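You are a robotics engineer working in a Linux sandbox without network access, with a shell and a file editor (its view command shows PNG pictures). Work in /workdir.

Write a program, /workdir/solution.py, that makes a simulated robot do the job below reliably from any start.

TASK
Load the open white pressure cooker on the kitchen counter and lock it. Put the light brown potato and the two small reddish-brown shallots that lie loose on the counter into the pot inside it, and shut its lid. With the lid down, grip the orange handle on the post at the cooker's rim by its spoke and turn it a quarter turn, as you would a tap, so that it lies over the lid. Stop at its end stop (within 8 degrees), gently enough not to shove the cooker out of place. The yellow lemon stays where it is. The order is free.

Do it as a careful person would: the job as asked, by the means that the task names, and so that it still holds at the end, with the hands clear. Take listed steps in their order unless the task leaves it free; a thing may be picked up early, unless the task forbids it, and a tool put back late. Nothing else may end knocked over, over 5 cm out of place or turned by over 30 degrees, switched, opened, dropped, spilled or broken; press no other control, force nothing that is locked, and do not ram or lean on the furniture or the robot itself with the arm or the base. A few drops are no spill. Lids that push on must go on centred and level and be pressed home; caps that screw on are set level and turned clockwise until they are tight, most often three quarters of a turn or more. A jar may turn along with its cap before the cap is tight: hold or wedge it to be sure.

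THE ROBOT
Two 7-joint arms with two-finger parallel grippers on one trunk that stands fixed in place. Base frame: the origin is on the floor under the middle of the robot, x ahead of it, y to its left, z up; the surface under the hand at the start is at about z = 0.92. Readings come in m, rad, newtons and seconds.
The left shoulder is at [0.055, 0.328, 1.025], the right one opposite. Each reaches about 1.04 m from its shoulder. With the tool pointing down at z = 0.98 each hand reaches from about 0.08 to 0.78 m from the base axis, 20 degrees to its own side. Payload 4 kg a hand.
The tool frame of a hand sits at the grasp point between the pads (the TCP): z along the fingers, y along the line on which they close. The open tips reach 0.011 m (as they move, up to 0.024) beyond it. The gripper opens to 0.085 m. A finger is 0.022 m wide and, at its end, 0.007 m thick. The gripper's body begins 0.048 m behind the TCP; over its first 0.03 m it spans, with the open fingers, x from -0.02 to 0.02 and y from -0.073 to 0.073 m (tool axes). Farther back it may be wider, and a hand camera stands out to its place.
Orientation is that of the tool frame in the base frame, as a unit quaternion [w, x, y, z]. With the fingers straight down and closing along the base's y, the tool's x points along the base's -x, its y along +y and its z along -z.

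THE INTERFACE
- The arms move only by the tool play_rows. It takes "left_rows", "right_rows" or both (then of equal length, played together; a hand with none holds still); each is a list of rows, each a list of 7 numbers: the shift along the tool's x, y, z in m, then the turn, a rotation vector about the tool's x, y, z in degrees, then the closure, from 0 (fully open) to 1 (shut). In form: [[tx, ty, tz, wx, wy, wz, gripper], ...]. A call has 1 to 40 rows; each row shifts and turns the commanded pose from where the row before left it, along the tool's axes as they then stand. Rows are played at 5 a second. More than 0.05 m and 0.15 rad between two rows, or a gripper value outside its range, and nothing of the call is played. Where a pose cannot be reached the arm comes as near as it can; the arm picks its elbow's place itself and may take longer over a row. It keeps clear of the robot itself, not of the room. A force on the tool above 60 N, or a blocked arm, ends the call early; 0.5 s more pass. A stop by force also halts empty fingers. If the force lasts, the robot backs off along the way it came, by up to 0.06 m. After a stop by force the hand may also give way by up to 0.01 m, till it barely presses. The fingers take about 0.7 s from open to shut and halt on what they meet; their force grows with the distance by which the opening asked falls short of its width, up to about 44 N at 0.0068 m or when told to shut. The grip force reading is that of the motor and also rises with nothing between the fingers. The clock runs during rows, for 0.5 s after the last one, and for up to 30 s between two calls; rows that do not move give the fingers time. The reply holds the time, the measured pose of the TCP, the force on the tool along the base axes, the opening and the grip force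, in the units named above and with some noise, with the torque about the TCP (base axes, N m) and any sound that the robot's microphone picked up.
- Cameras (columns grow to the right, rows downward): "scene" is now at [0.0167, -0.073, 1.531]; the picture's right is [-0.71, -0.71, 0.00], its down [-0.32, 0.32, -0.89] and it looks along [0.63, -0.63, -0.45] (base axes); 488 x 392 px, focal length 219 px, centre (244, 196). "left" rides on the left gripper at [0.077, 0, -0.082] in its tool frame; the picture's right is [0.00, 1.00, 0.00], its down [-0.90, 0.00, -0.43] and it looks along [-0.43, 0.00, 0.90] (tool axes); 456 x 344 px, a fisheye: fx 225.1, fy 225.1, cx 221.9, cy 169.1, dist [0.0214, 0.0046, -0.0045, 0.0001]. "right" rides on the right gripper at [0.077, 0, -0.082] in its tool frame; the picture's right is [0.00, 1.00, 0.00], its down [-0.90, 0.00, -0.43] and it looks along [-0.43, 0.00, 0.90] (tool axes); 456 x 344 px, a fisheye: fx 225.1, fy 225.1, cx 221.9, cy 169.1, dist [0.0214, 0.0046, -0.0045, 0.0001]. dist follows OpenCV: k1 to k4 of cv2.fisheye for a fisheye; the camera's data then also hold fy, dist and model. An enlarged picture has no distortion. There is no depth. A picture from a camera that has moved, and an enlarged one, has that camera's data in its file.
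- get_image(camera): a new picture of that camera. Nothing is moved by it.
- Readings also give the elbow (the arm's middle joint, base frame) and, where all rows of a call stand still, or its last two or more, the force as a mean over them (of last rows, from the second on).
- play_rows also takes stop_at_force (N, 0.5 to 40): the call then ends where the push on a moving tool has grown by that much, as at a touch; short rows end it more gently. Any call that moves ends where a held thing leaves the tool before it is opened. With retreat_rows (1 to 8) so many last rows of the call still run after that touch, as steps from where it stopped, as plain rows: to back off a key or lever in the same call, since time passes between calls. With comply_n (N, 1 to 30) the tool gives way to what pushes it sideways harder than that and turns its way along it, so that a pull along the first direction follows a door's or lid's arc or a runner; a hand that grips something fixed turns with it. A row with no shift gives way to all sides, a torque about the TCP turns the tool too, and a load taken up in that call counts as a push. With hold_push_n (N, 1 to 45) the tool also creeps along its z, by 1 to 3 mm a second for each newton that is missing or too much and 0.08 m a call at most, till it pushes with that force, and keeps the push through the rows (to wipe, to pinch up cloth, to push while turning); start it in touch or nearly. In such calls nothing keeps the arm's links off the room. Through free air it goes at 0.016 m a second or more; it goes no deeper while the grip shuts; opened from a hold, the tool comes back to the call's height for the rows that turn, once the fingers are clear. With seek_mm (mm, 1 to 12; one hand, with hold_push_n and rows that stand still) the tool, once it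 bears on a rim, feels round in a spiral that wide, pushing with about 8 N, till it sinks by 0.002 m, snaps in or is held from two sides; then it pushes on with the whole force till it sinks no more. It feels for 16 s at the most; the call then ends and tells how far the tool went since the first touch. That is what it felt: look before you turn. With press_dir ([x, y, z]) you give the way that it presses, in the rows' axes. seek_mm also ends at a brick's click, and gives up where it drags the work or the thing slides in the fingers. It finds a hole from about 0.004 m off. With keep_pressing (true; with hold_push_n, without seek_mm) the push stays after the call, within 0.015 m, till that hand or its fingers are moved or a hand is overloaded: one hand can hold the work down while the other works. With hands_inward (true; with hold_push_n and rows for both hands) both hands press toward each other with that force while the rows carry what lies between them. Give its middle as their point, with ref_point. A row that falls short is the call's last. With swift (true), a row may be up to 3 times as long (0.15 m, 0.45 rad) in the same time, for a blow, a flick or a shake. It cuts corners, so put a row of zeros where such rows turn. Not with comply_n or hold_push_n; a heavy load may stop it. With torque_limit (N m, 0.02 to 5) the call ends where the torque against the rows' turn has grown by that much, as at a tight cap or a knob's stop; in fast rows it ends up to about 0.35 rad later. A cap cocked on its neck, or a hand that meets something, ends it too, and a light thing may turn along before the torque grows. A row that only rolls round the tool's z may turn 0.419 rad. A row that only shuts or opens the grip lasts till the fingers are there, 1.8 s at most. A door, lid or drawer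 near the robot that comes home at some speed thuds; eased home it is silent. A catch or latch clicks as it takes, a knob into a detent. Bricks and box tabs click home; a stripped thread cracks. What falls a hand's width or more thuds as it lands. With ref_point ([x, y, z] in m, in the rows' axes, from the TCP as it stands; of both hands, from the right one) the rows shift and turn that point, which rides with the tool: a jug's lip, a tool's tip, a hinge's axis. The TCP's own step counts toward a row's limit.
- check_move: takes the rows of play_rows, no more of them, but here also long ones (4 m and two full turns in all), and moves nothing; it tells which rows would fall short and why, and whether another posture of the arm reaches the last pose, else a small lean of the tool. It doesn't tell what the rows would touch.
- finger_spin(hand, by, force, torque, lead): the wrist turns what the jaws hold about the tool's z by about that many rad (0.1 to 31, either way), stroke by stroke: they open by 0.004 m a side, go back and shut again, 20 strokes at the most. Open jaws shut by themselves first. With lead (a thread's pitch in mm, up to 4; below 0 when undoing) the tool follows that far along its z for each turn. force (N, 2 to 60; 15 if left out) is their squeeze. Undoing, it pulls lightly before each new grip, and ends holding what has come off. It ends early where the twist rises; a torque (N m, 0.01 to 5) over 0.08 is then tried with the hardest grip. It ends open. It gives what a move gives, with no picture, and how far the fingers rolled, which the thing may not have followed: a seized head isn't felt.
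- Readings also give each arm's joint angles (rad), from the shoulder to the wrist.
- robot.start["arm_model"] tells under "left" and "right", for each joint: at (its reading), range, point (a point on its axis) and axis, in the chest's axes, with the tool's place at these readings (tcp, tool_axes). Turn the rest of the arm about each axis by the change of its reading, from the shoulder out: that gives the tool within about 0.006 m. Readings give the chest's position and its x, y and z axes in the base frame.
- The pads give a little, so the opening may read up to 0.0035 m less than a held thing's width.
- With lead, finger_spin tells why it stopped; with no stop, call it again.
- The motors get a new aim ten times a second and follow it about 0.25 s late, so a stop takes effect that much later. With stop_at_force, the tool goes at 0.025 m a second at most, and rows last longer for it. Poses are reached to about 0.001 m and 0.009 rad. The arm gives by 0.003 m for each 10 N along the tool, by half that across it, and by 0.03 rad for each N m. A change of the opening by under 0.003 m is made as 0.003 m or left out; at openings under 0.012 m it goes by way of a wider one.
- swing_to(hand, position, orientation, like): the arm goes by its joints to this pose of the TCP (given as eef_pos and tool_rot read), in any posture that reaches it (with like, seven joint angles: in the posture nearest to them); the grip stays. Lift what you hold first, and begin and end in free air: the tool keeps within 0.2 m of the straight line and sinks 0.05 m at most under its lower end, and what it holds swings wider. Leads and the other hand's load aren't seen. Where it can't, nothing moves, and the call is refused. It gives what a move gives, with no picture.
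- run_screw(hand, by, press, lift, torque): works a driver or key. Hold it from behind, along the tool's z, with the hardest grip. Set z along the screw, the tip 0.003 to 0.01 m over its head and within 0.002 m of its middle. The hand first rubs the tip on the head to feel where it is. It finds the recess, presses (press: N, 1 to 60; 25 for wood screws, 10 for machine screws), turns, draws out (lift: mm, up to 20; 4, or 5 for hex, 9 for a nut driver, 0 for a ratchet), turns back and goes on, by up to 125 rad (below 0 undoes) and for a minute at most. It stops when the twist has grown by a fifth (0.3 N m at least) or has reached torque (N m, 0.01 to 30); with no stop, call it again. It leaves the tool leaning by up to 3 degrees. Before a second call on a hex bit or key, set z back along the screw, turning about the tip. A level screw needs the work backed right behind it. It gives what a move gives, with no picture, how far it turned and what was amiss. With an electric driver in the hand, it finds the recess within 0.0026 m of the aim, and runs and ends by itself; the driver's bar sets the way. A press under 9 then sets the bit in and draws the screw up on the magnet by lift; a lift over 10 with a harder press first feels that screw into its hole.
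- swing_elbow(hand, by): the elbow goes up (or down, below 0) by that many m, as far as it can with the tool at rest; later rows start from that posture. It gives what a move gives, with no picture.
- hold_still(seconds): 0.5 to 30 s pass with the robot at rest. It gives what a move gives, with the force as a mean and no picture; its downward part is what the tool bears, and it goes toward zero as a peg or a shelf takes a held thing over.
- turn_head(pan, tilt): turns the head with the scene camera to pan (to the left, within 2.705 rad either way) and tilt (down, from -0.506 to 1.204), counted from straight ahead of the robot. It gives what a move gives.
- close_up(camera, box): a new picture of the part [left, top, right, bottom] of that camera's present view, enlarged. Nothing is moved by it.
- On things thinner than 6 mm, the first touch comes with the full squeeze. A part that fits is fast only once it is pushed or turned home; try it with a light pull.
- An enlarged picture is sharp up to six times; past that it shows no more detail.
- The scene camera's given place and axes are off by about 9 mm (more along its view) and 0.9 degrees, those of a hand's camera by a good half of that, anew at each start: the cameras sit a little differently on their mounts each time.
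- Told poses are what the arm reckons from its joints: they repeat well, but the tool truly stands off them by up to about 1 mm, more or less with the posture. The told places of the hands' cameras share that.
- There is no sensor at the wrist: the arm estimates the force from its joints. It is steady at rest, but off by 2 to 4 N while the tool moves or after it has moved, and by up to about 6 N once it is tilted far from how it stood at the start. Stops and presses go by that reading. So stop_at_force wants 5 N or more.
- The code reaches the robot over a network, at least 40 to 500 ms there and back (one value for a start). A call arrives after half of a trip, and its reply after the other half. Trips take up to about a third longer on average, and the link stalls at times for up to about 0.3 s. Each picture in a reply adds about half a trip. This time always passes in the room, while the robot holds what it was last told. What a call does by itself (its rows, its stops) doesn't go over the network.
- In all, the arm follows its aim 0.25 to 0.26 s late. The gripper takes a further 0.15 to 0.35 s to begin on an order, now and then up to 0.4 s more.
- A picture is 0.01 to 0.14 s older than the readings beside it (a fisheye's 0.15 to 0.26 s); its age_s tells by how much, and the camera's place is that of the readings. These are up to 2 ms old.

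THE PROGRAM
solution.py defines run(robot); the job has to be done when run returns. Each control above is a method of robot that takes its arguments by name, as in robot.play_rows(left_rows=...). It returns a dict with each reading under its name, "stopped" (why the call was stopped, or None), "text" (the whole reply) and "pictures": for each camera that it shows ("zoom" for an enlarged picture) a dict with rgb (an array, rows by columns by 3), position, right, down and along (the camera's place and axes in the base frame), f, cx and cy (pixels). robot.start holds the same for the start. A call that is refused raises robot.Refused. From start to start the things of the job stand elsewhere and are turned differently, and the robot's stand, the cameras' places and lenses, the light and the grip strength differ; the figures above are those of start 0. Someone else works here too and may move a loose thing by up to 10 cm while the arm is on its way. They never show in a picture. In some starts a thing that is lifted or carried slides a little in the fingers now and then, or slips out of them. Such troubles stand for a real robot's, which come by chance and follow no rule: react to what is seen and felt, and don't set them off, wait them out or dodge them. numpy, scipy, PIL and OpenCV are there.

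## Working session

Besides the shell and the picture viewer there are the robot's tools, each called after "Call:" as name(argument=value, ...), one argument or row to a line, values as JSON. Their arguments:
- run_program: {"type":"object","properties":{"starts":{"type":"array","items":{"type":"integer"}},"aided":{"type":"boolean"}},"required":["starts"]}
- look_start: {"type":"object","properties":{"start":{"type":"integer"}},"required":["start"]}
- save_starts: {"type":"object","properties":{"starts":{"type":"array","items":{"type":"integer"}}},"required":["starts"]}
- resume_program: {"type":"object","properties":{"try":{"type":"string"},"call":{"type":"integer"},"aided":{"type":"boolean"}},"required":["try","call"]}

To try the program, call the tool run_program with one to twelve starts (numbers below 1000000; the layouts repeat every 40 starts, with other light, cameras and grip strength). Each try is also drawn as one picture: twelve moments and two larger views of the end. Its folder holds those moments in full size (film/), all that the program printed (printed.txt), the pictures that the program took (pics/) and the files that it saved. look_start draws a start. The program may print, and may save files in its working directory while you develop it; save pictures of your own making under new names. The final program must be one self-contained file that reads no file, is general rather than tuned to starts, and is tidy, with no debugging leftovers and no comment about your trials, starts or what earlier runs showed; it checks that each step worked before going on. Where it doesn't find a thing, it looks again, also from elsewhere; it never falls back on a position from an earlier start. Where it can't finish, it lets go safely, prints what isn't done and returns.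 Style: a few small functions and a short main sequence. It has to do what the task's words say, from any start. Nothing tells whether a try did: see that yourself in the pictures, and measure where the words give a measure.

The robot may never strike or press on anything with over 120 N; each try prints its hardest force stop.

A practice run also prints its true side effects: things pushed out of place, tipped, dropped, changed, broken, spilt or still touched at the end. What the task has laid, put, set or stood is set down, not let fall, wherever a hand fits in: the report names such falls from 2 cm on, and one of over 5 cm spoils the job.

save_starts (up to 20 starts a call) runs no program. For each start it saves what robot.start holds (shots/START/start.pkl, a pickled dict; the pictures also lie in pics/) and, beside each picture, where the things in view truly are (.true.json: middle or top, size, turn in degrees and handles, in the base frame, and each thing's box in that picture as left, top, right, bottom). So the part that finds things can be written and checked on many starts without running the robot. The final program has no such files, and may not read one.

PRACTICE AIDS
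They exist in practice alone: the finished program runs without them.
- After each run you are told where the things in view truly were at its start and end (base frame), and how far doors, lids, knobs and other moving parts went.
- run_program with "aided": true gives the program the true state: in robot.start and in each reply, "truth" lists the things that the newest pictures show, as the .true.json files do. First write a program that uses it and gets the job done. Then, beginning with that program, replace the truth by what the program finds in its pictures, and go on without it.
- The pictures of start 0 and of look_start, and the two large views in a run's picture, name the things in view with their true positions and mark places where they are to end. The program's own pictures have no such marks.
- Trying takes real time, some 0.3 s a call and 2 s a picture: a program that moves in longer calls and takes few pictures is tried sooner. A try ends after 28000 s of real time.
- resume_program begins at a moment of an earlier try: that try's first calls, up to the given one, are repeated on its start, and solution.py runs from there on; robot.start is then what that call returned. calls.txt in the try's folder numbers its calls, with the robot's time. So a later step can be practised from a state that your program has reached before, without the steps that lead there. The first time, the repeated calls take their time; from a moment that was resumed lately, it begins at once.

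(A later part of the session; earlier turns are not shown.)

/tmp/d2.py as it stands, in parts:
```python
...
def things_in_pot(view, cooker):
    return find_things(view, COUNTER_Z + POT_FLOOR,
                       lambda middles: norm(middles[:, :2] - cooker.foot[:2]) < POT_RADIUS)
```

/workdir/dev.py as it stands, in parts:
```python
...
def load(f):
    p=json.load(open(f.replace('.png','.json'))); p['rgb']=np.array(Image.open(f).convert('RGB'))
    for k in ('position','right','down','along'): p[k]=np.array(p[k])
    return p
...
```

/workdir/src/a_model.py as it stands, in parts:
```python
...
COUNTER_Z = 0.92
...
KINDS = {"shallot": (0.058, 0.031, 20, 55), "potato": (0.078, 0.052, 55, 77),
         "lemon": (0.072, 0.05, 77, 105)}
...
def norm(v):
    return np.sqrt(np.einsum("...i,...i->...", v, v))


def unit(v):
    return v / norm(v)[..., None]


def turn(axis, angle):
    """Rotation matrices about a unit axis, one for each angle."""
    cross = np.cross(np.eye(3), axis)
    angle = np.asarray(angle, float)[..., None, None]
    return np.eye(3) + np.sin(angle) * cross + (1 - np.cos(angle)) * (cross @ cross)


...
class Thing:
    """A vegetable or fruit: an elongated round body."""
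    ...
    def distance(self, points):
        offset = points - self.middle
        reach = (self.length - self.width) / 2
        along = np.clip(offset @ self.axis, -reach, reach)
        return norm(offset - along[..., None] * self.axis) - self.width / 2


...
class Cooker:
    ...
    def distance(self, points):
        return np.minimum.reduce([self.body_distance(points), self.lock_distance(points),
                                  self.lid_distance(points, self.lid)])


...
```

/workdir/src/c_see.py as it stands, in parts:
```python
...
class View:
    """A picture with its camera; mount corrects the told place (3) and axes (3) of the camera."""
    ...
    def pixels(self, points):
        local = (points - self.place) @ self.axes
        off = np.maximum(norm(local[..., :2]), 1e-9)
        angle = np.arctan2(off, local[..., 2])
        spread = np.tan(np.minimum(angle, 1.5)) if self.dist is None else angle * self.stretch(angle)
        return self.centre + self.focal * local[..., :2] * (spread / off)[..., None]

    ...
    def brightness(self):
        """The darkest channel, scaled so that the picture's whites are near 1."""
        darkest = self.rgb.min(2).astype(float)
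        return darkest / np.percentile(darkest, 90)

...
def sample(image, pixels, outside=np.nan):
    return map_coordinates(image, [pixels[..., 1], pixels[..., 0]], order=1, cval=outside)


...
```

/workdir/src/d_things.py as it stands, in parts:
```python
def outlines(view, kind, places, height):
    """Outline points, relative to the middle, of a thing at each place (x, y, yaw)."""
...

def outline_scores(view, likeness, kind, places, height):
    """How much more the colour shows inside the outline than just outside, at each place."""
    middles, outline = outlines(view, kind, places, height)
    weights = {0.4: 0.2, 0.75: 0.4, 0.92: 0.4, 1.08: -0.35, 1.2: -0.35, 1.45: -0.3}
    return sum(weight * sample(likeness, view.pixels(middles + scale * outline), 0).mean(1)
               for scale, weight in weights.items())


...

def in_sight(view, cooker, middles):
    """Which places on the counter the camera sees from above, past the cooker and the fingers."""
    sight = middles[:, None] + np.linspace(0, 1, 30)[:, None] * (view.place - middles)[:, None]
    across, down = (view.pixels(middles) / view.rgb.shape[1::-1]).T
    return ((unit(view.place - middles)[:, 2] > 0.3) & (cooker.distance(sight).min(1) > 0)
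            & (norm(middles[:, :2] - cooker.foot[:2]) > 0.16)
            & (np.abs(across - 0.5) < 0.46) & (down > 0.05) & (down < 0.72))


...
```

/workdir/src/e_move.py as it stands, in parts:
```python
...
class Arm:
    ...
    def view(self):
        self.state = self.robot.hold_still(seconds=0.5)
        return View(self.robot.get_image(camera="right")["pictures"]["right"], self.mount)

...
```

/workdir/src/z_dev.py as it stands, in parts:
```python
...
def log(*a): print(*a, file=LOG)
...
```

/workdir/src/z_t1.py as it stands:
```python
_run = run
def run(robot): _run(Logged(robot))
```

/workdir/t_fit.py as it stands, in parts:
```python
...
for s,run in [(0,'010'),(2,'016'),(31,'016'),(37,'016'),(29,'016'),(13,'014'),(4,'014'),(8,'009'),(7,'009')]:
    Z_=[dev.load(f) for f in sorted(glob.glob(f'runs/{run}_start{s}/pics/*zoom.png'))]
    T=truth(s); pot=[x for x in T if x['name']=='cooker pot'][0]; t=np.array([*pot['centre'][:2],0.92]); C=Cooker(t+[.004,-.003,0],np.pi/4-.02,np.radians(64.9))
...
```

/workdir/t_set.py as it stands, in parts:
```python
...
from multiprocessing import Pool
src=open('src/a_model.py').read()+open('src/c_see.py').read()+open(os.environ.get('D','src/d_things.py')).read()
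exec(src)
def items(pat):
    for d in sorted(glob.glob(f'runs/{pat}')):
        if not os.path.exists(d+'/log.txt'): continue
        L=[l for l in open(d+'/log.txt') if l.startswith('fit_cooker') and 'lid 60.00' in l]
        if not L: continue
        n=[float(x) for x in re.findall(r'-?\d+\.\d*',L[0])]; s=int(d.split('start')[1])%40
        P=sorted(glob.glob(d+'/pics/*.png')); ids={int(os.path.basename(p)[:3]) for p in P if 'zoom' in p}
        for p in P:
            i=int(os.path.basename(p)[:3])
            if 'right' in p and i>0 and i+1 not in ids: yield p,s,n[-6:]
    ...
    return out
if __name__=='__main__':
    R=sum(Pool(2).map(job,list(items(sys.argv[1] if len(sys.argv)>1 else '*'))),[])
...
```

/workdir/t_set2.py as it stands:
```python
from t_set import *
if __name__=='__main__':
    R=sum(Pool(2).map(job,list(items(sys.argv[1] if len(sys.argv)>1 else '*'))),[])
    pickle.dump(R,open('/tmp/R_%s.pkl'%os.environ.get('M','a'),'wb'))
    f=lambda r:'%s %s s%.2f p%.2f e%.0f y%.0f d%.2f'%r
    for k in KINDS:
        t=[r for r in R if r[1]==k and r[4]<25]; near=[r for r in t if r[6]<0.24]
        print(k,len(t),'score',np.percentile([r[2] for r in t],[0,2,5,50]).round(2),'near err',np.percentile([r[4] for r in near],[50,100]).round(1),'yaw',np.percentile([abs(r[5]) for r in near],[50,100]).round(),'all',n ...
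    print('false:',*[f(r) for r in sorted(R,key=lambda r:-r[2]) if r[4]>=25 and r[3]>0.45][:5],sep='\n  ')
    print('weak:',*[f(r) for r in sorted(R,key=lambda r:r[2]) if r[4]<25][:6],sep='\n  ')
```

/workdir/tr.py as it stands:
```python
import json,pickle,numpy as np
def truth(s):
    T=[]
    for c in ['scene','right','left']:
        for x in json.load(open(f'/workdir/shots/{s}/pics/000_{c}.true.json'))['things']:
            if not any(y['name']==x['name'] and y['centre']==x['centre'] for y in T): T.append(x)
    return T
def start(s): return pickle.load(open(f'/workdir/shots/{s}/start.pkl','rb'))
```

View /workdir/view/m.png

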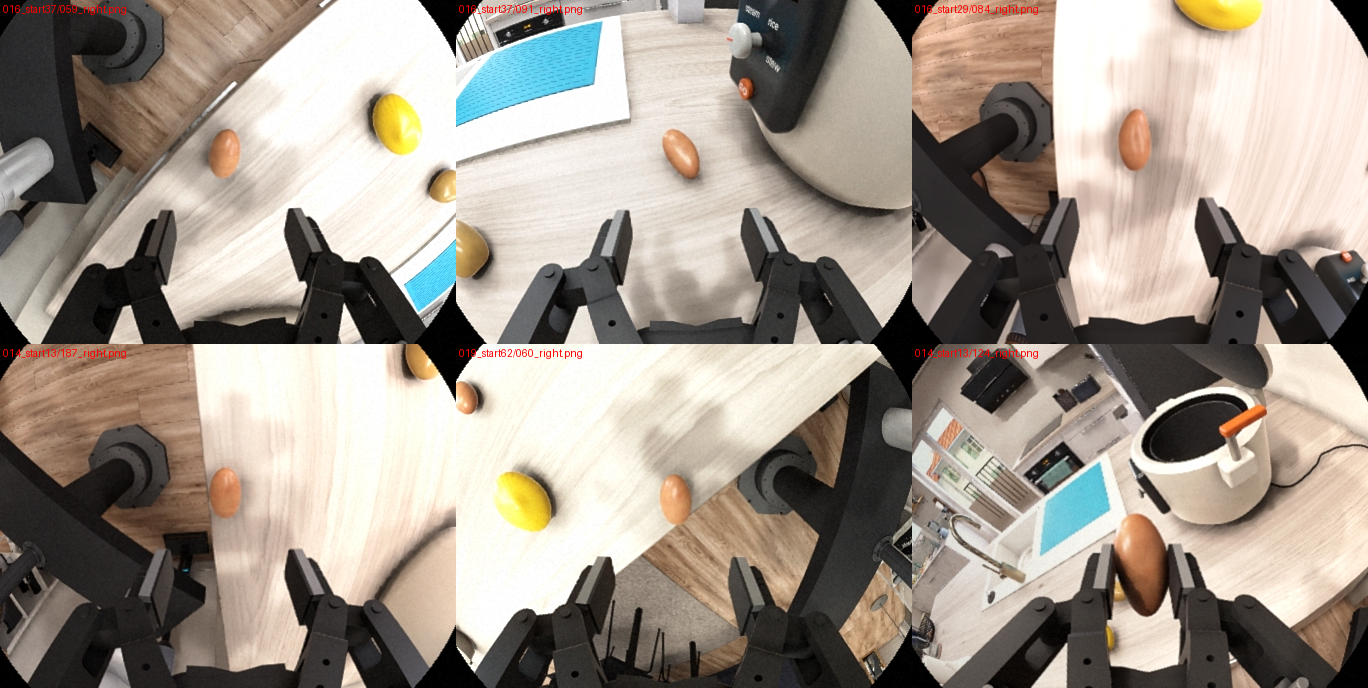

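```bash
cd /workdir && export OMP_NUM_THREADS=1 OPENBLAS_NUM_THREADS=1; cat > t_pot.py <<'EOF'
from t_set import *
def potitems(pat):
    for d in sorted(glob.glob(f'runs/{pat}')):
        if not os.path.exists(d+'/log.txt'): continue
        L=[l for l in open(d+'/log.txt') if l.startswith('fit_cooker') and 'lid 60.00' in l]
        if not L: continue
        n=[float(x) for x in re.findall(r'-?\d+\.\d*',L[0])]
        for p in sorted(glob.glob(d+'/pics/*zoom.png')): yield p,n
def pj(a):
    p,n=a; C=Cooker(np.array(n[:3]),np.radians(n[3]),np.radians(64.9)); v=View(dev.load(p),np.array(n[-6:]))
    if norm((v.place-C.foot)[:2])>0.07: return
    return p[5:].replace('/pics','')+' '+' '.join('%s(%.3f,%.3f;%.2f)'%(t.kind[:3],*t.middle[:2],t.score) for t in things_in_pot(v,C))
if __name__=='__main__':
    for r in Pool(2).map(pj,list(potitems(sys.argv[1] if len(sys.argv)>1 else '*'))):
        if r: print(r)
EOF
M=d D=/tmp/d2.py python3 t_pot.py '01[4-9]*'
```

```text
014_start4/107_zoom.png sha(0.625,-0.711;0.98) sha(0.550,-0.705;0.96)
016_start31/114_zoom.png sha(0.571,-0.765;0.99) sha(0.504,-0.731;0.99)
016_start37/114_zoom.png sha(0.589,-0.753;0.99) sha(0.513,-0.752;0.98)
019_start43/110_zoom.png sha(0.655,-0.679;0.93) sha(0.631,-0.716;0.94)
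019_start54/126_zoom.png sha(0.520,-0.744;0.98) sha(0.619,-0.731;0.99)
019_start54/153_zoom.png sha(0.520,-0.744;0.99) sha(0.619,-0.732;0.99) pot(0.561,-0.690;1.00)
019_start59/112_zoom.png sha(0.555,-0.717;0.94) sha(0.615,-0.738;0.96)
019_start59/143_zoom.png sha(0.555,-0.717;0.93) sha(0.615,-0.738;0.95) pot(0.616,-0.660;0.98)
019_start62/082_zoom.png sha(0.654,-0.671;0.95)
019_start62/111_zoom.png sha(0.654,-0.670;0.99) sha(0.585,-0.724;0.98)
019_start62/141_zoom.png sha(0.585,-0.725;0.98) sha(0.654,-0.670;0.96) pot(0.589,-0.644;0.97)
```

```bash
cd /workdir && export OMP_NUM_THREADS=1 OPENBLAS_NUM_THREADS=1; sed -i 's/>0.07: return/>0.135: return/' t_pot.py; M=d D=/tmp/d2.py python3 t_pot.py '01[4-9]*' | cut -c1-130
```

```text
014_start13/180_zoom.png sha(0.636,-0.713;0.98)
014_start13/206_zoom.png sha(0.636,-0.712;0.99) sha(0.554,-0.716;0.99)
014_start13/232_zoom.png sha(0.636,-0.713;0.96) sha(0.555,-0.717;0.97) pot(0.589,-0.665;0.99)
014_start13/274_zoom.png 
014_start13/279_zoom.png 
014_start13/290_zoom.png 
014_start4/078_zoom.png sha(0.550,-0.705;0.96)
014_start4/107_zoom.png sha(0.625,-0.711;0.98) sha(0.550,-0.705;0.96)
014_start4/135_zoom.png sha(0.641,-0.718;0.98) sha(0.534,-0.718;0.94) pot(0.575,-0.692;0.99)
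014_start4/177_zoom.png 
014_start4/183_zoom.png 
014_start4/194_zoom.png 
016_start2/086_zoom.png sha(0.660,-0.740;0.97)
016_start2/117_zoom.png sha(0.732,-0.680;0.98) sha(0.660,-0.740;0.97)
016_start2/147_zoom.png sha(0.732,-0.680;0.98) sha(0.660,-0.740;0.98) pot(0.658,-0.671;0.98)
016_start2/188_zoom.png 
016_start29/076_zoom.png sha(0.685,-0.736;0.98)
016_start29/109_zoom.png sha(0.604,-0.765;0.95) sha(0.685,-0.735;0.99)
016_start29/138_zoom.png sha(0.603,-0.765;0.90) sha(0.685,-0.736;0.97) pot(0.617,-0.690;0.99)
016_start29/176_zoom.png 
016_start31/085_zoom.png sha(0.571,-0.765;0.99)
016_start31/114_zoom.png sha(0.571,-0.765;0.99) sha(0.504,-0.731;0.99)
016_start31/144_zoom.png sha(0.571,-0.766;0.99) sha(0.504,-0.732;0.98) pot(0.570,-0.690;0.95)
016_start31/186_zoom.png 
016_start37/082_zoom.png sha(0.513,-0.752;0.99)
016_start37/114_zoom.png sha(0.589,-0.753;0.99) sha(0.513,-0.752;0.98)
016_start37/143_zoom.png sha(0.589,-0.754;0.99) sha(0.514,-0.752;0.98) pot(0.551,-0.693;0.97)
016_start37/185_zoom.png 
016_start37/190_zoom.png 
016_start37/201_zoom.png 
019_start43/079_zoom.png sha(0.657,-0.679;0.98)
019_start43/110_zoom.png sha(0.655,-0.679;0.93) sha(0.631,-0.716;0.94)
019_start43/139_zoom.png sha(0.657,-0.679;0.92) sha(0.631,-0.717;0.92) pot(0.583,-0.656;0.99)
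019_start54/078_zoom.png sha(0.521,-0.743;0.98)
019_start54/126_zoom.png sha(0.520,-0.744;0.98) sha(0.619,-0.731;0.99)
019_start54/153_zoom.png sha(0.520,-0.744;0.99) sha(0.619,-0.732;0.99) pot(0.561,-0.690;1.00)
019_start54/193_zoom.png 
019_start59/076_zoom.png sha(0.556,-0.717;0.98)
019_start59/112_zoom.png sha(0.555,-0.717;0.94) sha(0.615,-0.738;0.96)
019_start59/143_zoom.png sha(0.555,-0.717;0.93) sha(0.615,-0.738;0.95) pot(0.616,-0.660;0.98)
019_start59/182_zoom.png 
019_start62/082_zoom.png sha(0.654,-0.671;0.95)
019_start62/111_zoom.png sha(0.654,-0.670;0.99) sha(0.585,-0.724;0.98)
019_start62/141_zoom.png sha(0.585,-0.725;0.98) sha(0.654,-0.670;0.96) pot(0.589,-0.644;0.97)
019_start64/075_zoom.png sha(0.554,-0.708;0.97)
019_start64/104_zoom.png sha(0.603,-0.727;0.94) sha(0.553,-0.707;0.79)
019_start64/137_zoom.png sha(0.602,-0.727;0.92) sha(0.555,-0.709;0.79) pot(0.602,-0.654;0.99)
019_start64/178_zoom.png 
019_start75/076_zoom.png sha(0.704,-0.742;0.98)
019_start75/111_zoom.png sha(0.705,-0.742;0.97) sha(0.647,-0.754;0.98)
019_start75/140_zoom.png sha(0.704,-0.742;0.97) sha(0.647,-0.755;0.97) pot(0.654,-0.686;0.99)
```

```bash
cd /workdir && export OMP_NUM_THREADS=1 OPENBLAS_NUM_THREADS=1; python3 - <<'EOF'
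s=open('src/d_things.py').read()
a=s.index('def outline_scores'); b=s.index('def in_sight')
new='''def outline_scores(view, colour, kind, places, height):
    """How much of the outline at each place has stronger colour inside it than outside."""
    middles, outline = outlines(view, kind, places, height)
    rings = np.array([[sample(colour, view.pixels(middles + scale * outline), 0) for scale in pair]
                      for pair in [(0.4, 1.45), (0.75, 1.2), (0.92, 1.08)]])
    return np.tanh((rings[:, 0] - rings[:, 1]) / 0.18).mean((0, 2))


def find_things(view, level, region):
    """Things that lie at a level; region tells which points (n, 3) may be their middles."""
    hue, strength = view.hue()
    pale = ((strength < 0.15) & (view.brightness() > 0.4)).astype(float)
    grid = np.mgrid[-0.1:1.3:0.007, -1.1:0.6:0.007].reshape(2, -1).T
    nudges = np.mgrid[-2:3, -2:3, -2:3].reshape(3, -1).T * [0.003, 0.003, 0.15]
    found = []
    for kind, (_, width, low, high) in KINDS.items():
        height = level + 0.46 * width
        colour = cv2.morphologyEx(strength * (hue > low) * (hue < high), cv2.MORPH_CLOSE, np.ones((3, 3)))
        middles = np.c_[grid, np.full(len(grid), height)]
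        middles = middles[sample(cv2.blur(colour, (7, 7)), view.pixels(middles), 0) > 0.15]
        middles = middles[region(middles)]
        places = np.c_[np.repeat(middles[:, :2], 6, 0), np.tile(np.arange(6) * np.pi / 6, len(middles))]
        scores = outline_scores(view, colour, kind, places, height)
        while len(places) and scores.max() > 0.4:
            best = places[scores.argmax()]
            for scale in (1, 0.5, 0.25):
                near = best + scale * nudges
                near_scores = outline_scores(view, colour, kind, near, height)
                best = near[near_scores.argmax()]
            thing = Thing(kind, np.r_[best[:2], height], turn(Z, best[2]) @ X, near_scores.max())
            middle, outline = outlines(view, kind, best[None], height)
            on_counter = sample(pale, view.pixels(middle + 1.5 * outline), 0).mean() > 0.35
            if thing.score > (0.55 if level > COUNTER_Z else 0.7 if on_counter else 1):
                found.append(thing)
            apart = thing.distance(np.c_[places[:, :2], np.full(len(places), height)]) > 0.4 * width
            places, scores = places[apart], scores[apart]
    return found


'''
s=s[:a]+new+s[b:]
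s=s.replace('''    return ((unit(view.place - middles)[:, 2] > 0.3) & (cooker.distance(sight).min(1) > 0)
            & (norm(middles[:, :2] - cooker.foot[:2]) > 0.16)
''','''    return ((unit(view.place - middles)[:, 2] > 0.3) & (norm(view.place - middles) < 0.65)
            & (cooker.distance(sight).min(1) > 0) & (norm(middles[:, :2] - cooker.foot[:2]) > 0.16)
''')
open('src/d_things.py','w').write(s)
EOF
python3 t_set2.py; sh mk.sh "src/z_dev.py src/z_t1.py"; cat mk.sh; cat dg.py
```

```text
shallot 78 score [0.77 0.77 0.81 0.9 ] near err [1.8 4.5] yaw [2. 9.] all [1.8 4.5 5.4] [ 4. 12. 21.]
potato 47 score [0.71 0.79 0.82 0.93] near err [3.4 9.4] yaw [10. 17.] all [ 4.3 11.7 16.7] [ 8. 18. 29.]
lemon 51 score [0.73 0.77 0.84 0.99] near err [2.  5.1] yaw [ 8. 12.] all [ 2.2  7.5 14.1] [ 8. 31. 46.]
false:
weak:
  014_start31/170_right.png potato s0.71 p0.00 e6 y7 d0.64
  016_start31/190_right.png lemon s0.73 p0.00 e8 y-46 d0.60
  016_start31/051_right.png shallot s0.77 p0.00 e5 y17 d0.43
  019_start62/045_right.png shallot s0.77 p0.00 e4 y-3 d0.45
  019_start59/122_right.png lemon s0.77 p0.00 e7 y-33 d0.30
  014_start4/050_right.png shallot s0.78 p0.00 e1 y-6 d0.49
cd /workdir; cat src/a_model.py src/b_plan.py src/c_see.py $(ls src/d_*.py 2>/dev/null) src/e_move.py src/f_job.py $1 > solution.py
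# digest of logs: python3 dg.py RUNPREFIX
import sys,glob,re,numpy as np
for f in sorted(glob.glob(f'runs/{sys.argv[1]}_*/log.txt')):
    L=open(f).read().split('\n'); out=[]; fmax=0
    for l in L:
        if l.startswith('#'):
            F=np.linalg.norm([float(x) for x in re.search(r'F\[([^]]*)\]',l).group(1).split()]); fmax=max(fmax,F)
            m=re.search(r' w(0\.\d+) ?(.*)',l); rest=m.group(2).strip(); n=l.split()[0]
            if "'stop_at_force': 6" in l: out.append('set' +('' if 'changed' in rest else '(no touch)')+' z%.3f'%float(re.search(r'p\[([^]]*)\]',l).group(1).split()[2]))
            if rest and not(("'stop_at_force': 6" in l or "force': 14" in l) and 'changed' in rest and 'heard' not in rest): out.append('\n   !! '+l[:230]+'\n  ')
            elif 'torque_limit' in l or "force': 14" in l: out.append(f'[F{F:.0f}]')
            elif F>11: out.append(f'{n}:F{F:.0f}')
        elif l.startswith('grasp'): out.append('\n  '+re.sub(r' \[[^]]*\]$','',l[6:]))
        elif l.startswith('REFUSED'): out.append('\n   !! '+l+'\n  ')
        elif l.startswith(('pick','take_hold')) and 'False' in l: out.append('!! '+l)
        elif l.startswith('things_in_pot'): out.append('pot['+' '.join(a+b for a,b in re.findall(r'(\w)\w\w\([^;]*;0?([\d.]+)\)',l))+']')
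        elif l.startswith('spot_cooker'): out.append('SPOT' if 'C(' in l else 'NOSPOT')
        elif l.startswith('lid_angle'): a,c=map(float,l.split()[2:]); out.append(f'lid{np.degrees(a):.1f}/{c:.2f}')
        elif l.startswith('fit_cooker'): out.append('f'+l.split()[-1]+('' if 'lid 0.00' not in l else '/'+'%.0f/%.0f'%(float(re.search(r'yaw (\S+),',l).group(1)),float(re.search(r'lock (\S+)\)',l).group(1)))))
    print(f.split('/')[1],'Fmax %.0f'%fmax,' '.join(out))
```

Call:
run_program(
  starts=[53,94,57,60,45,46,49,50],
)

```text
start 53: the program ran to its end; ended at 349 s after 147 calls; force stops 0; side effects: none; picture: runs/020_start53/film.png
truly, at the start (base frame, m): potato middle [0.755, -0.308, 0.942], turned -161.0 degrees; cooker pot middle [0.601, -0.672, 1.041], turned 135.0 degrees; shallot middle [0.48, -0.253, 0.934], turned -137.0 degrees; shallot middle [0.673, -0.142, 0.934], turned 41.0 degrees; pressure cooker lid middle [0.526, -0.747, 1.304], turned to 64.9 degrees (shut 0.0, open 85.0); pressure cooker lid lock middle [0.465, -0.565, 1.183], turned to 0.0 degrees (shut 0.0, open 90.0); pressure cooker middle [0.598, -0.675, 1.032], turned 135.0 degrees; lemon middle [0.721, -0.188, 0.944]
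truly, at the end (base frame, m): potato middle [0.586, -0.658, 0.981], turned 122.0 degrees; shallot middle [0.553, -0.713, 0.972], turned 176.0 degrees; shallot middle [0.635, -0.714, 0.972], turned -66.0 degrees; pressure cooker lid middle [0.602, -0.671, 1.161], turned to -0.0 degrees (shut 0.0, open 85.0); pressure cooker lid lock middle [0.494, -0.565, 1.183], turned to 90.0 degrees (shut 0.0, open 90.0); pressure cooker steam valve middle [0.594, -0.693, 1.199], slid to 0.0 (shut 0.0, open 0.02); rum bottle middle [0.141, -0.742, 1.496], turned 135.0 degrees
truly, parts that move: pressure cooker lid turns from 0 (shut) to 85 (open) degrees: 64.9 at the start, -0 to 64.9 on the way, -0 at the end; pressure cooker lid lock turns from 0 (shut) to 90 (open) degrees: 0 at the start, 0 to 90 on the way, 90 at the end; pressure cooker programme dial turns from 0 (shut) to 210 (open) degrees: 0 at the start, 0 to 0 on the way, 0 at the end; pressure cooker start button slides from 0 (shut) to 2 (open) mm: -0 at the start, -0 to -0 on the way, -0 at the end; pressure cooker steam valve slides from 0 (shut) to 20 (open) mm: 0 at the start, 0 to 0 on the way, 0 at the end
The cooker is loaded, shut and locked.

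start 94: the program ran to its end; ended at 387 s after 145 calls; force stops 0; side effects: none; picture: runs/020_start94/film.png
truly, at the start (base frame, m): potato middle [0.771, -0.309, 0.942], turned -149.0 degrees; cooker pot middle [0.566, -0.707, 1.041], turned 135.0 degrees; shallot middle [0.493, -0.283, 0.934], turned 155.0 degrees; shallot middle [0.619, -0.129, 0.934], turned -57.0 degrees; pressure cooker lid middle [0.491, -0.782, 1.304], turned to 64.9 degrees (shut 0.0, open 85.0); pressure cooker lid lock middle [0.429, -0.6, 1.183], turned to 0.0 degrees (shut 0.0, open 90.0); lemon middle [0.686, -0.224, 0.944]; pressure cooker programme dial middle [0.697, -0.576, 1.045], turned to 0.0 degrees (shut 0.0, open 210.0); pressure cooker middle [0.563, -0.71, 1.032], turned 135.0 degrees
truly, at the end (base frame, m): potato middle [0.56, -0.683, 0.981], turned 134.0 degrees; shallot middle [0.512, -0.742, 0.972], turned 179.0 degrees; shallot middle [0.629, -0.723, 0.972], turned 174.0 degrees; pressure cooker lid middle [0.566, -0.706, 1.161], turned to -0.0 degrees (shut 0.0, open 85.0); pressure cooker lid lock middle [0.459, -0.6, 1.183], turned to 90.0 degrees (shut 0.0, open 90.0); pressure cooker steam valve middle [0.559, -0.728, 1.199], slid to 0.0 (shut 0.0, open 0.02); rum bottle middle [0.106, -0.778, 1.496], turned 135.0 degrees
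truly, parts that move: pressure cooker lid turns from 0 (shut) to 85 (open) degrees: 64.9 at the start, -0 to 64.9 on the way, -0 at the end; pressure cooker lid lock turns from 0 (shut) to 90 (open) degrees: 0 at the start, 0 to 90 on the way, 90 at the end; pressure cooker programme dial turns from 0 (shut) to 210 (open) degrees: 0 at the start, 0 to 0 on the way, 0 at the end; pressure cooker start button slides from 0 (shut) to 2 (open) mm: -0 at the start, -0 to -0 on the way, -0 at the end; pressure cooker steam valve slides from 0 (shut) to 20 (open) mm: 0 at the start, 0 to 0 on the way, 0 at the end
The cooker is loaded, shut and locked.

start 57: the program ran to its end; ended at 361 s after 158 calls; force stops 0; side effects: none; picture: runs/020_start57/film.png
truly, at the start (base frame, m): potato middle [0.953, -0.288, 0.942], turned -9.0 degrees; cooker pot middle [0.636, -0.636, 1.041], turned 135.0 degrees; shallot middle [0.376, -0.37, 0.934], turned 87.0 degrees; shallot middle [0.641, -0.133, 0.934], turned 175.0 degrees; pressure cooker lid middle [0.561, -0.712, 1.304], turned to 64.9 degrees (shut 0.0, open 85.0); pressure cooker lid lock middle [0.5, -0.529, 1.183], turned to 0.0 degrees (shut 0.0, open 90.0); pressure cooker middle [0.634, -0.639, 1.032], turned 135.0 degrees; pressure cooker start button middle [0.759, -0.514, 0.998], slid to -0.0 (shut 0.0, open 0.002)
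truly, at the end (base frame, m): shallot middle [0.697, -0.651, 0.972], turned 10.0 degrees; pressure cooker lid middle [0.637, -0.636, 1.161], turned to -0.0 degrees (shut 0.0, open 85.0); pressure cooker lid lock middle [0.529, -0.529, 1.183], turned to 90.0 degrees (shut 0.0, open 90.0); pressure cooker steam valve middle [0.629, -0.658, 1.199], slid to 0.0 (shut 0.0, open 0.02); rum bottle middle [0.177, -0.707, 1.496], turned 135.0 degrees; book middle [0.255, -0.793, 1.476], turned 135.0 degrees
truly, parts that move: pressure cooker lid turns from 0 (shut) to 85 (open) degrees: 64.9 at the start, -0 to 64.9 on the way, -0 at the end; pressure cooker lid lock turns from 0 (shut) to 90 (open) degrees: 0 at the start, 0 to 90 on the way, 90 at the end; pressure cooker start button slides from 0 (shut) to 2 (open) mm: -0 at the start, -0 to -0 on the way, -0 at the end; pressure cooker programme dial turns from 0 (shut) to 210 (open) degrees: 0 at the start, 0 to 0 on the way, 0 at the end; kitchen tap lever turns from 0 (shut) to 45 (open) degrees: 0 at the start, 0 to 0 on the way, 0 at the end; pressure cooker steam valve slides from 0 (shut) to 20 (open) mm: 0 at the start, 0 to 0 on the way, 0 at the end
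The cooker is loaded, shut and locked.

start 60: the program ran to its end; ended at 361 s after 156 calls; force stops 0; side effects: none; picture: runs/020_start60/film.png
truly, at the start (base frame, m): potato middle [0.643, -0.185, 0.942], turned -131.0 degrees; cooker pot middle [0.636, -0.636, 1.041], turned 135.0 degrees; shallot middle [0.776, -0.358, 0.934], turned -34.0 degrees; shallot middle [0.461, -0.272, 0.934], turned -106.0 degrees; pressure cooker lid middle [0.561, -0.712, 1.304], turned to 64.9 degrees (shut 0.0, open 85.0); pressure cooker lid lock middle [0.5, -0.529, 1.183], turned to 0.0 degrees (shut 0.0, open 90.0); pressure cooker middle [0.634, -0.639, 1.032], turned 135.0 degrees
truly, at the end (base frame, m): potato middle [0.627, -0.617, 0.98], turned 120.0 degrees; shallot middle [0.701, -0.653, 0.972], turned -159.0 degrees; shallot middle [0.594, -0.68, 0.972], turned -147.0 degrees; pressure cooker lid middle [0.637, -0.636, 1.161], turned to -0.0 degrees (shut 0.0, open 85.0); pressure cooker lid lock middle [0.529, -0.529, 1.183], turned to 90.0 degrees (shut 0.0, open 90.0); pressure cooker steam valve middle [0.629, -0.658, 1.199], slid to 0.0 (shut 0.0, open 0.02); rum bottle middle [0.177, -0.707, 1.496], turned 135.0 degrees; book middle [0.255, -0.793, 1.476], turned 135.0 degrees
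truly, parts that move: pressure cooker lid turns from 0 (shut) to 85 (open) degrees: 64.9 at the start, -0 to 64.9 on the way, -0 at the end; pressure cooker lid lock turns from 0 (shut) to 90 (open) degrees: 0 at the start, 0 to 90 on the way, 90 at the end; pressure cooker programme dial turns from 0 (shut) to 210 (open) degrees: 0 at the start, 0 to 0 on the way, 0 at the end; pressure cooker start button slides from 0 (shut) to 2 (open) mm: -0 at the start, -0 to -0 on the way, -0 at the end; pressure cooker steam valve slides from 0 (shut) to 20 (open) mm: 0 at the start, 0 to 0 on the way, 0 at the end
The cooker is loaded, shut and locked.

start 45: the program ran to its end; ended at 382 s after 156 calls; force stops 0; side effects: none; picture: runs/020_start45/film.png
truly, at the start (base frame, m): potato middle [0.936, -0.276, 0.942], turned 170.0 degrees; cooker pot middle [0.636, -0.636, 1.041], turned 135.0 degrees; shallot middle [0.564, -0.191, 0.934], turned -128.0 degrees; shallot middle [0.489, -0.357, 0.934], turned -179.0 degrees; pressure cooker lid middle [0.561, -0.712, 1.304], turned to 64.9 degrees (shut 0.0, open 85.0); pressure cooker lid lock middle [0.5, -0.529, 1.183], turned to 0.0 degrees (shut 0.0, open 90.0); pressure cooker middle [0.634, -0.639, 1.032], turned 135.0 degrees
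truly, at the end (base frame, m): shallot middle [0.684, -0.635, 0.972], turned 50.0 degrees; shallot middle [0.587, -0.668, 0.972], turned -175.0 degrees; pressure cooker lid middle [0.637, -0.636, 1.161], turned to -0.0 degrees (shut 0.0, open 85.0); pressure cooker lid lock middle [0.529, -0.529, 1.183], turned to 90.0 degrees (shut 0.0, open 90.0); pressure cooker steam valve middle [0.629, -0.658, 1.199], slid to 0.0 (shut 0.0, open 0.02); rum bottle middle [0.177, -0.707, 1.496], turned 135.0 degrees; book middle [0.255, -0.793, 1.476], turned 135.0 degrees
truly, parts that move: pressure cooker lid turns from 0 (shut) to 85 (open) degrees: 64.9 at the start, -0 to 64.9 on the way, -0 at the end; pressure cooker lid lock turns from 0 (shut) to 90 (open) degrees: 0 at the start, 0 to 90 on the way, 90 at the end; pressure cooker programme dial turns from 0 (shut) to 210 (open) degrees: 0 at the start, 0 to 0 on the way, 0 at the end; pressure cooker start button slides from 0 (shut) to 2 (open) mm: -0 at the start, -0 to -0 on the way, -0 at the end; kitchen tap lever turns from 0 (shut) to 45 (open) degrees: 0 at the start, 0 to 0 on the way, 0 at the end; pressure cooker steam valve slides from 0 (shut) to 20 (open) mm: 0 at the start, 0 to 0 on the way, 0 at the end
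The cooker is loaded, shut and locked.

start 46: the program ran to its end; ended at 365 s after 149 calls; force stops 0; side effects: none; picture: runs/020_start46/film.png
truly, at the start (base frame, m): potato middle [0.873, -0.256, 0.942], turned 8.0 degrees; cooker pot middle [0.601, -0.672, 1.041], turned 135.0 degrees; shallot middle [0.38, -0.357, 0.934], turned -180.0 degrees; shallot middle [0.643, -0.297, 0.934], turned 24.0 degrees; pressure cooker lid middle [0.526, -0.747, 1.304], turned to 64.9 degrees (shut 0.0, open 85.0); pressure cooker lid lock middle [0.465, -0.565, 1.183], turned to 0.0 degrees (shut 0.0, open 90.0); pressure cooker middle [0.598, -0.675, 1.032], turned 135.0 degrees; lemon middle [0.721, -0.188, 0.944]
truly, at the end (base frame, m): shallot middle [0.551, -0.706, 0.972], turned -15.0 degrees; pressure cooker lid middle [0.602, -0.671, 1.161], turned to -0.0 degrees (shut 0.0, open 85.0); pressure cooker lid lock middle [0.494, -0.565, 1.183], turned to 90.0 degrees (shut 0.0, open 90.0); pressure cooker steam valve middle [0.594, -0.693, 1.199], slid to 0.0 (shut 0.0, open 0.02); rum bottle middle [0.141, -0.742, 1.496], turned 135.0 degrees
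truly, parts that move: pressure cooker lid turns from 0 (shut) to 85 (open) degrees: 64.9 at the start, -0 to 64.9 on the way, -0 at the end; pressure cooker lid lock turns from 0 (shut) to 90 (open) degrees: 0 at the start, 0 to 90 on the way, 90 at the end; pressure cooker programme dial turns from 0 (shut) to 210 (open) degrees: 0 at the start, 0 to 0 on the way, 0 at the end; pressure cooker start button slides from 0 (shut) to 2 (open) mm: -0 at the start, -0 to -0 on the way, -0 at the end; kitchen tap lever turns from 0 (shut) to 45 (open) degrees: 0 at the start, 0 to 0 on the way, 0 at the end; pressure cooker steam valve slides from 0 (shut) to 20 (open) mm: 0 at the start, 0 to 0 on the way, 0 at the end
The cooker is loaded, shut and locked.

start 49: the program ran to its end; ended at 343 s after 144 calls; force stops 0; side effects: none; picture: runs/020_start49/film.png
truly, at the start (base frame, m): potato middle [0.774, -0.365, 0.942], turned 33.0 degrees; cooker pot middle [0.636, -0.707, 1.041], turned 135.0 degrees; shallot middle [0.475, -0.391, 0.934], turned 168.0 degrees; shallot middle [0.677, -0.312, 0.934], turned 54.0 degrees; pressure cooker lid middle [0.561, -0.782, 1.304], turned to 64.9 degrees (shut 0.0, open 85.0); pressure cooker lid lock middle [0.5, -0.6, 1.183], turned to 0.0 degrees (shut 0.0, open 90.0); lemon middle [0.756, -0.224, 0.944]
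truly, at the end (base frame, m): potato middle [0.627, -0.698, 0.981], turned -36.0 degrees; shallot middle [0.605, -0.762, 0.972], turned -155.0 degrees; shallot middle [0.697, -0.709, 0.972], turned -156.0 degrees; pressure cooker lid middle [0.637, -0.706, 1.161], turned to -0.0 degrees (shut 0.0, open 85.0); pressure cooker lid lock middle [0.529, -0.6, 1.183], turned to 90.0 degrees (shut 0.0, open 90.0); pressure cooker steam valve middle [0.629, -0.728, 1.199], slid to 0.0 (shut 0.0, open 0.02); rum bottle middle [0.177, -0.778, 1.496], turned 135.0 degrees
truly, parts that move: pressure cooker lid turns from 0 (shut) to 85 (open) degrees: 64.9 at the start, -0 to 64.9 on the way, -0 at the end; pressure cooker lid lock turns from 0 (shut) to 90 (open) degrees: 0 at the start, 0 to 90 on the way, 90 at the end; pressure cooker programme dial turns from 0 (shut) to 210 (open) degrees: 0 at the start, 0 to 0 on the way, 0 at the end; pressure cooker start button slides from 0 (shut) to 2 (open) mm: -0 at the start, -0 to -0 on the way, -0 at the end; pressure cooker steam valve slides from 0 (shut) to 20 (open) mm: 0 at the start, 0 to 0 on the way, 0 at the end
The cooker is loaded, shut and locked.

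start 50: the program ran to its end; ended at 339 s after 147 calls; force stops 0; side effects: none; picture: runs/020_start50/film.png
truly, at the start (base frame, m): potato middle [0.938, -0.311, 0.942], turned 25.0 degrees; cooker pot middle [0.601, -0.672, 1.041], turned 135.0 degrees; shallot middle [0.542, -0.207, 0.934], turned 53.0 degrees; shallot middle [0.519, -0.379, 0.934], turned -37.0 degrees; pressure cooker lid middle [0.526, -0.747, 1.304], turned to 64.9 degrees (shut 0.0, open 85.0); pressure cooker lid lock middle [0.465, -0.565, 1.183], turned to 0.0 degrees (shut 0.0, open 90.0); pressure cooker middle [0.598, -0.675, 1.032], turned 135.0 degrees; lemon middle [0.721, -0.188, 0.944]; pressure cooker programme dial middle [0.732, -0.54, 1.045], turned to 0.0 degrees (shut 0.0, open 210.0)
truly, at the end (base frame, m): potato middle [0.613, -0.666, 0.981], turned -94.0 degrees; shallot middle [0.665, -0.701, 0.972], turned -140.0 degrees; shallot middle [0.553, -0.705, 0.972], turned -17.0 degrees; pressure cooker lid middle [0.602, -0.671, 1.161], turned to -0.0 degrees (shut 0.0, open 85.0); pressure cooker lid lock middle [0.494, -0.565, 1.183], turned to 90.0 degrees (shut 0.0, open 90.0); pressure cooker steam valve middle [0.594, -0.693, 1.199], slid to 0.0 (shut 0.0, open 0.02); rum bottle middle [0.141, -0.742, 1.496], turned 135.0 degrees
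truly, parts that move: pressure cooker lid turns from 0 (shut) to 85 (open) degrees: 64.9 at the start, -0 to 64.9 on the way, -0 at the end; pressure cooker lid lock turns from 0 (shut) to 90 (open) degrees: 0 at the start, 0 to 90 on the way, 90 at the end; pressure cooker programme dial turns from 0 (shut) to 210 (open) degrees: 0 at the start, 0 to 0 on the way, 0 at the end; pressure cooker start button slides from 0 (shut) to 2 (open) mm: -0 at the start, -0 to -0 on the way, -0 at the end; kitchen tap lever turns from 0 (shut) to 45 (open) degrees: 0 at the start, 0 to 0 on the way, 0 at the end; pressure cooker steam valve slides from 0 (shut) to 20 (open) mm: 0 at the start, 0 to 0 on the way, 0 at the end
The cooker is loaded, shut and locked.
```

```bash
cd /workdir; python3 dg.py 020 | cut -c1-260
```

```text
020_start45 Fmax 9 SPOT f315 lid64.7/0.71 
  sha(0.489,-0.358,2;0.90) yaw -0 roll 0 tilt 0 [-0.  0. 11.] gap 0.058 f39 set z0.988 f67 pot[s.97] 
  sha(0.565,-0.193,51;0.89) yaw -0 roll 0 tilt 0 [-0. -0. 11.] gap 0.218 f25 set z0.989 f66 pot[s.99 s.98] 
  pot(0.936,-0.276,161;0.94) yaw -1 roll -1 tilt 43 [ 0. -0.  3.] gap 0.171 f46 set z0.998 f73 pot[s.99 s.98 p.96] [F9] lid-0.2/0.56 f15/46/0 [F5] f14/46/90
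020_start46 Fmax 8 SPOT f320 lid64.7/0.68 
  sha(0.645,-0.297,26;0.89) yaw 0 roll 0 tilt 5 [-0.  0. 12.] gap 0.070 f34 set z0.990 f66 pot[s.97] 
  sha(0.382,-0.357,-2;0.87) yaw -0 roll -0 tilt 0 [-0. -0. 11.] gap 0.116 f26 set z0.989 f65 pot[s.97 s.98] 
  pot(0.865,-0.257,9;0.92) yaw 1 roll -1 tilt 45 [ 0. -0.  3.] gap 0.040 f41 set z0.989 f69 pot[s.98 s.98 p.99] [F8] lid-0.2/0.53 f15/45/0 [F4] f16/45/91
020_start49 Fmax 14 SPOT f333 lid64.7/0.77 
  sha(0.476,-0.393,-15;0.94) yaw -0 roll -0 tilt 0 [-0.  0. 11.] gap 0.100 f37 set z0.988 f65 pot[s.98] 
  sha(0.677,-0.314,51;0.93) yaw -0 roll 0 tilt 4 [-0. -0. 12.] gap 0.167 f47 set z0.987 f65 pot[s.99 s.98] 
  pot(0.770,-0.364,21;0.96) yaw -0 roll 0 tilt 14 [0. 0. 3.] gap 0.104 f46 set z0.988 f63 pot[s.98 s.97 p.98] [F14] lid-0.2/0.54 f16/45/0 [F5] f16/45/91
020_start50 Fmax 9 SPOT f316 lid64.5/0.70 
  sha(0.522,-0.379,146;0.91) yaw 0 roll -0 tilt 0 [ 0. -0. 11.] gap 0.060 f53 set z0.990 f67 pot[s.99] 
  sha(0.542,-0.207,43;0.76) yaw -0 roll -0 tilt 2 [-0. -0. 12.] gap 0.085 f27 set z0.989 f65 pot[s.93 s.99] 
  pot(0.926,-0.312,26;0.89) yaw -1 roll 1 tilt 50 [0. 0. 4.] gap 0.020 f44 set z0.993 f68 pot[s.93 s.99 p.95] [F9] lid-0.2/0.52 f16/46/0 [F9] f16/46/90
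020_start53 Fmax 7 SPOT f312 lid64.5/0.72 
  sha(0.484,-0.256,43;0.88) yaw -0 roll -0 tilt 0 [ 0. -0. 11.] gap 0.102 f22 set z0.989 f46 pot[s.94] 
  sha(0.675,-0.143,47;0.84) yaw -23 roll 2 tilt 51 [ 1.  0. 18.] gap 0.083 f31 set z0.989 f42 pot[s.98 s.99] 
  pot(0.756,-0.301,9;0.93) yaw 0 roll -0 tilt 24 [ 0. -0.  3.] gap 0.065 f39 set z0.991 f46 pot[s.95 s.96 p.99] [F7] lid-0.5/0.55 f15/45/0 [F6] f15/45/91
020_start57 Fmax 11 SPOT f315 lid64.7/0.68 
  sha(0.642,-0.133,-6;0.92) yaw 0 roll -0 tilt 3 [-0. -0. 12.] gap 0.253 f21 set z0.989 f66 pot[s.99] 
  sha(0.379,-0.371,81;0.84) yaw -0 roll 0 tilt 0 [-0.  0. 11.] gap 0.100 f25 set z0.988 f67 pot[s.99 s.99] 
  pot(0.952,-0.287,167;0.94) yaw -1 roll -0 tilt 45 [ 0. -0.  3.] gap 0.155 f45 set z0.989 f68 pot[s.99 s.99 p.99] [F11] lid-0.5/0.50 f14/45/0 [F7] f12/45/91
020_start60 Fmax 12 SPOT f320 lid64.5/0.67 
  sha(0.461,-0.273,73;0.88) yaw -0 roll 0 tilt 0 [-0. -0. 11.] gap 0.159 f27 set z0.988 f67 pot[s.95] 
  sha(0.777,-0.357,148;0.81) yaw -0 roll -0 tilt 13 [-0. -0. 13.] gap 0.066 f18 set z0.990 f63 pot[s.94 s.99] 
  pot(0.642,-0.186,28;0.78) yaw -0 roll 0 tilt 5 [0. 0. 3.] gap 0.214 f48 set z0.986 f74 pot[s.94 s.99 p.99] [F12] lid-0.2/0.53 f16/46/0 [F4] f14/46/90
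020_start94 Fmax 11 SPOT f318 lid64.7/0.75 
  sha(0.494,-0.284,156;0.91) yaw -0 roll -0 tilt 0 [-0. -0. 11.] gap 0.193 f29 set z0.989 f67 pot[s.99] 
  sha(0.620,-0.130,126;0.89) yaw -2 roll -0 tilt 12 [-0. -0. 13.] gap 0.352 f23 set z0.988 f70 pot[s.94 s.99] 
  pot(0.771,-0.308,24;0.84) yaw -0 roll 0 tilt 14 [0. 0. 3.] gap 0.172 f49 set z0.988 f70 pot[s.97 s.99 p.99] [F11] lid-0.2/0.53 f16/46/0 [F4] f16/46/90
```

```bash
cd /workdir && sed -n 44,56p runs/020_start53/calls.txt | cut -c1-250; ls runs/020_start53
```

```text
44 82.5 s play_rows
45 84.3 s play_rows
46 86.4 s play_rows
47 93.3 s swing_to
48 94.7 s swing_to
49 96.8 s swing_to
50 98.0 s hold_still
51 98.1 s get_image
52 106.3 s play_rows
53 109.2 s play_rows
54 110.6 s play_rows
55 116.1 s play_rows
56 119.7 s swing_to
calls.txt
film
film.png
log.txt
pics
printed.txt
solution.py
```

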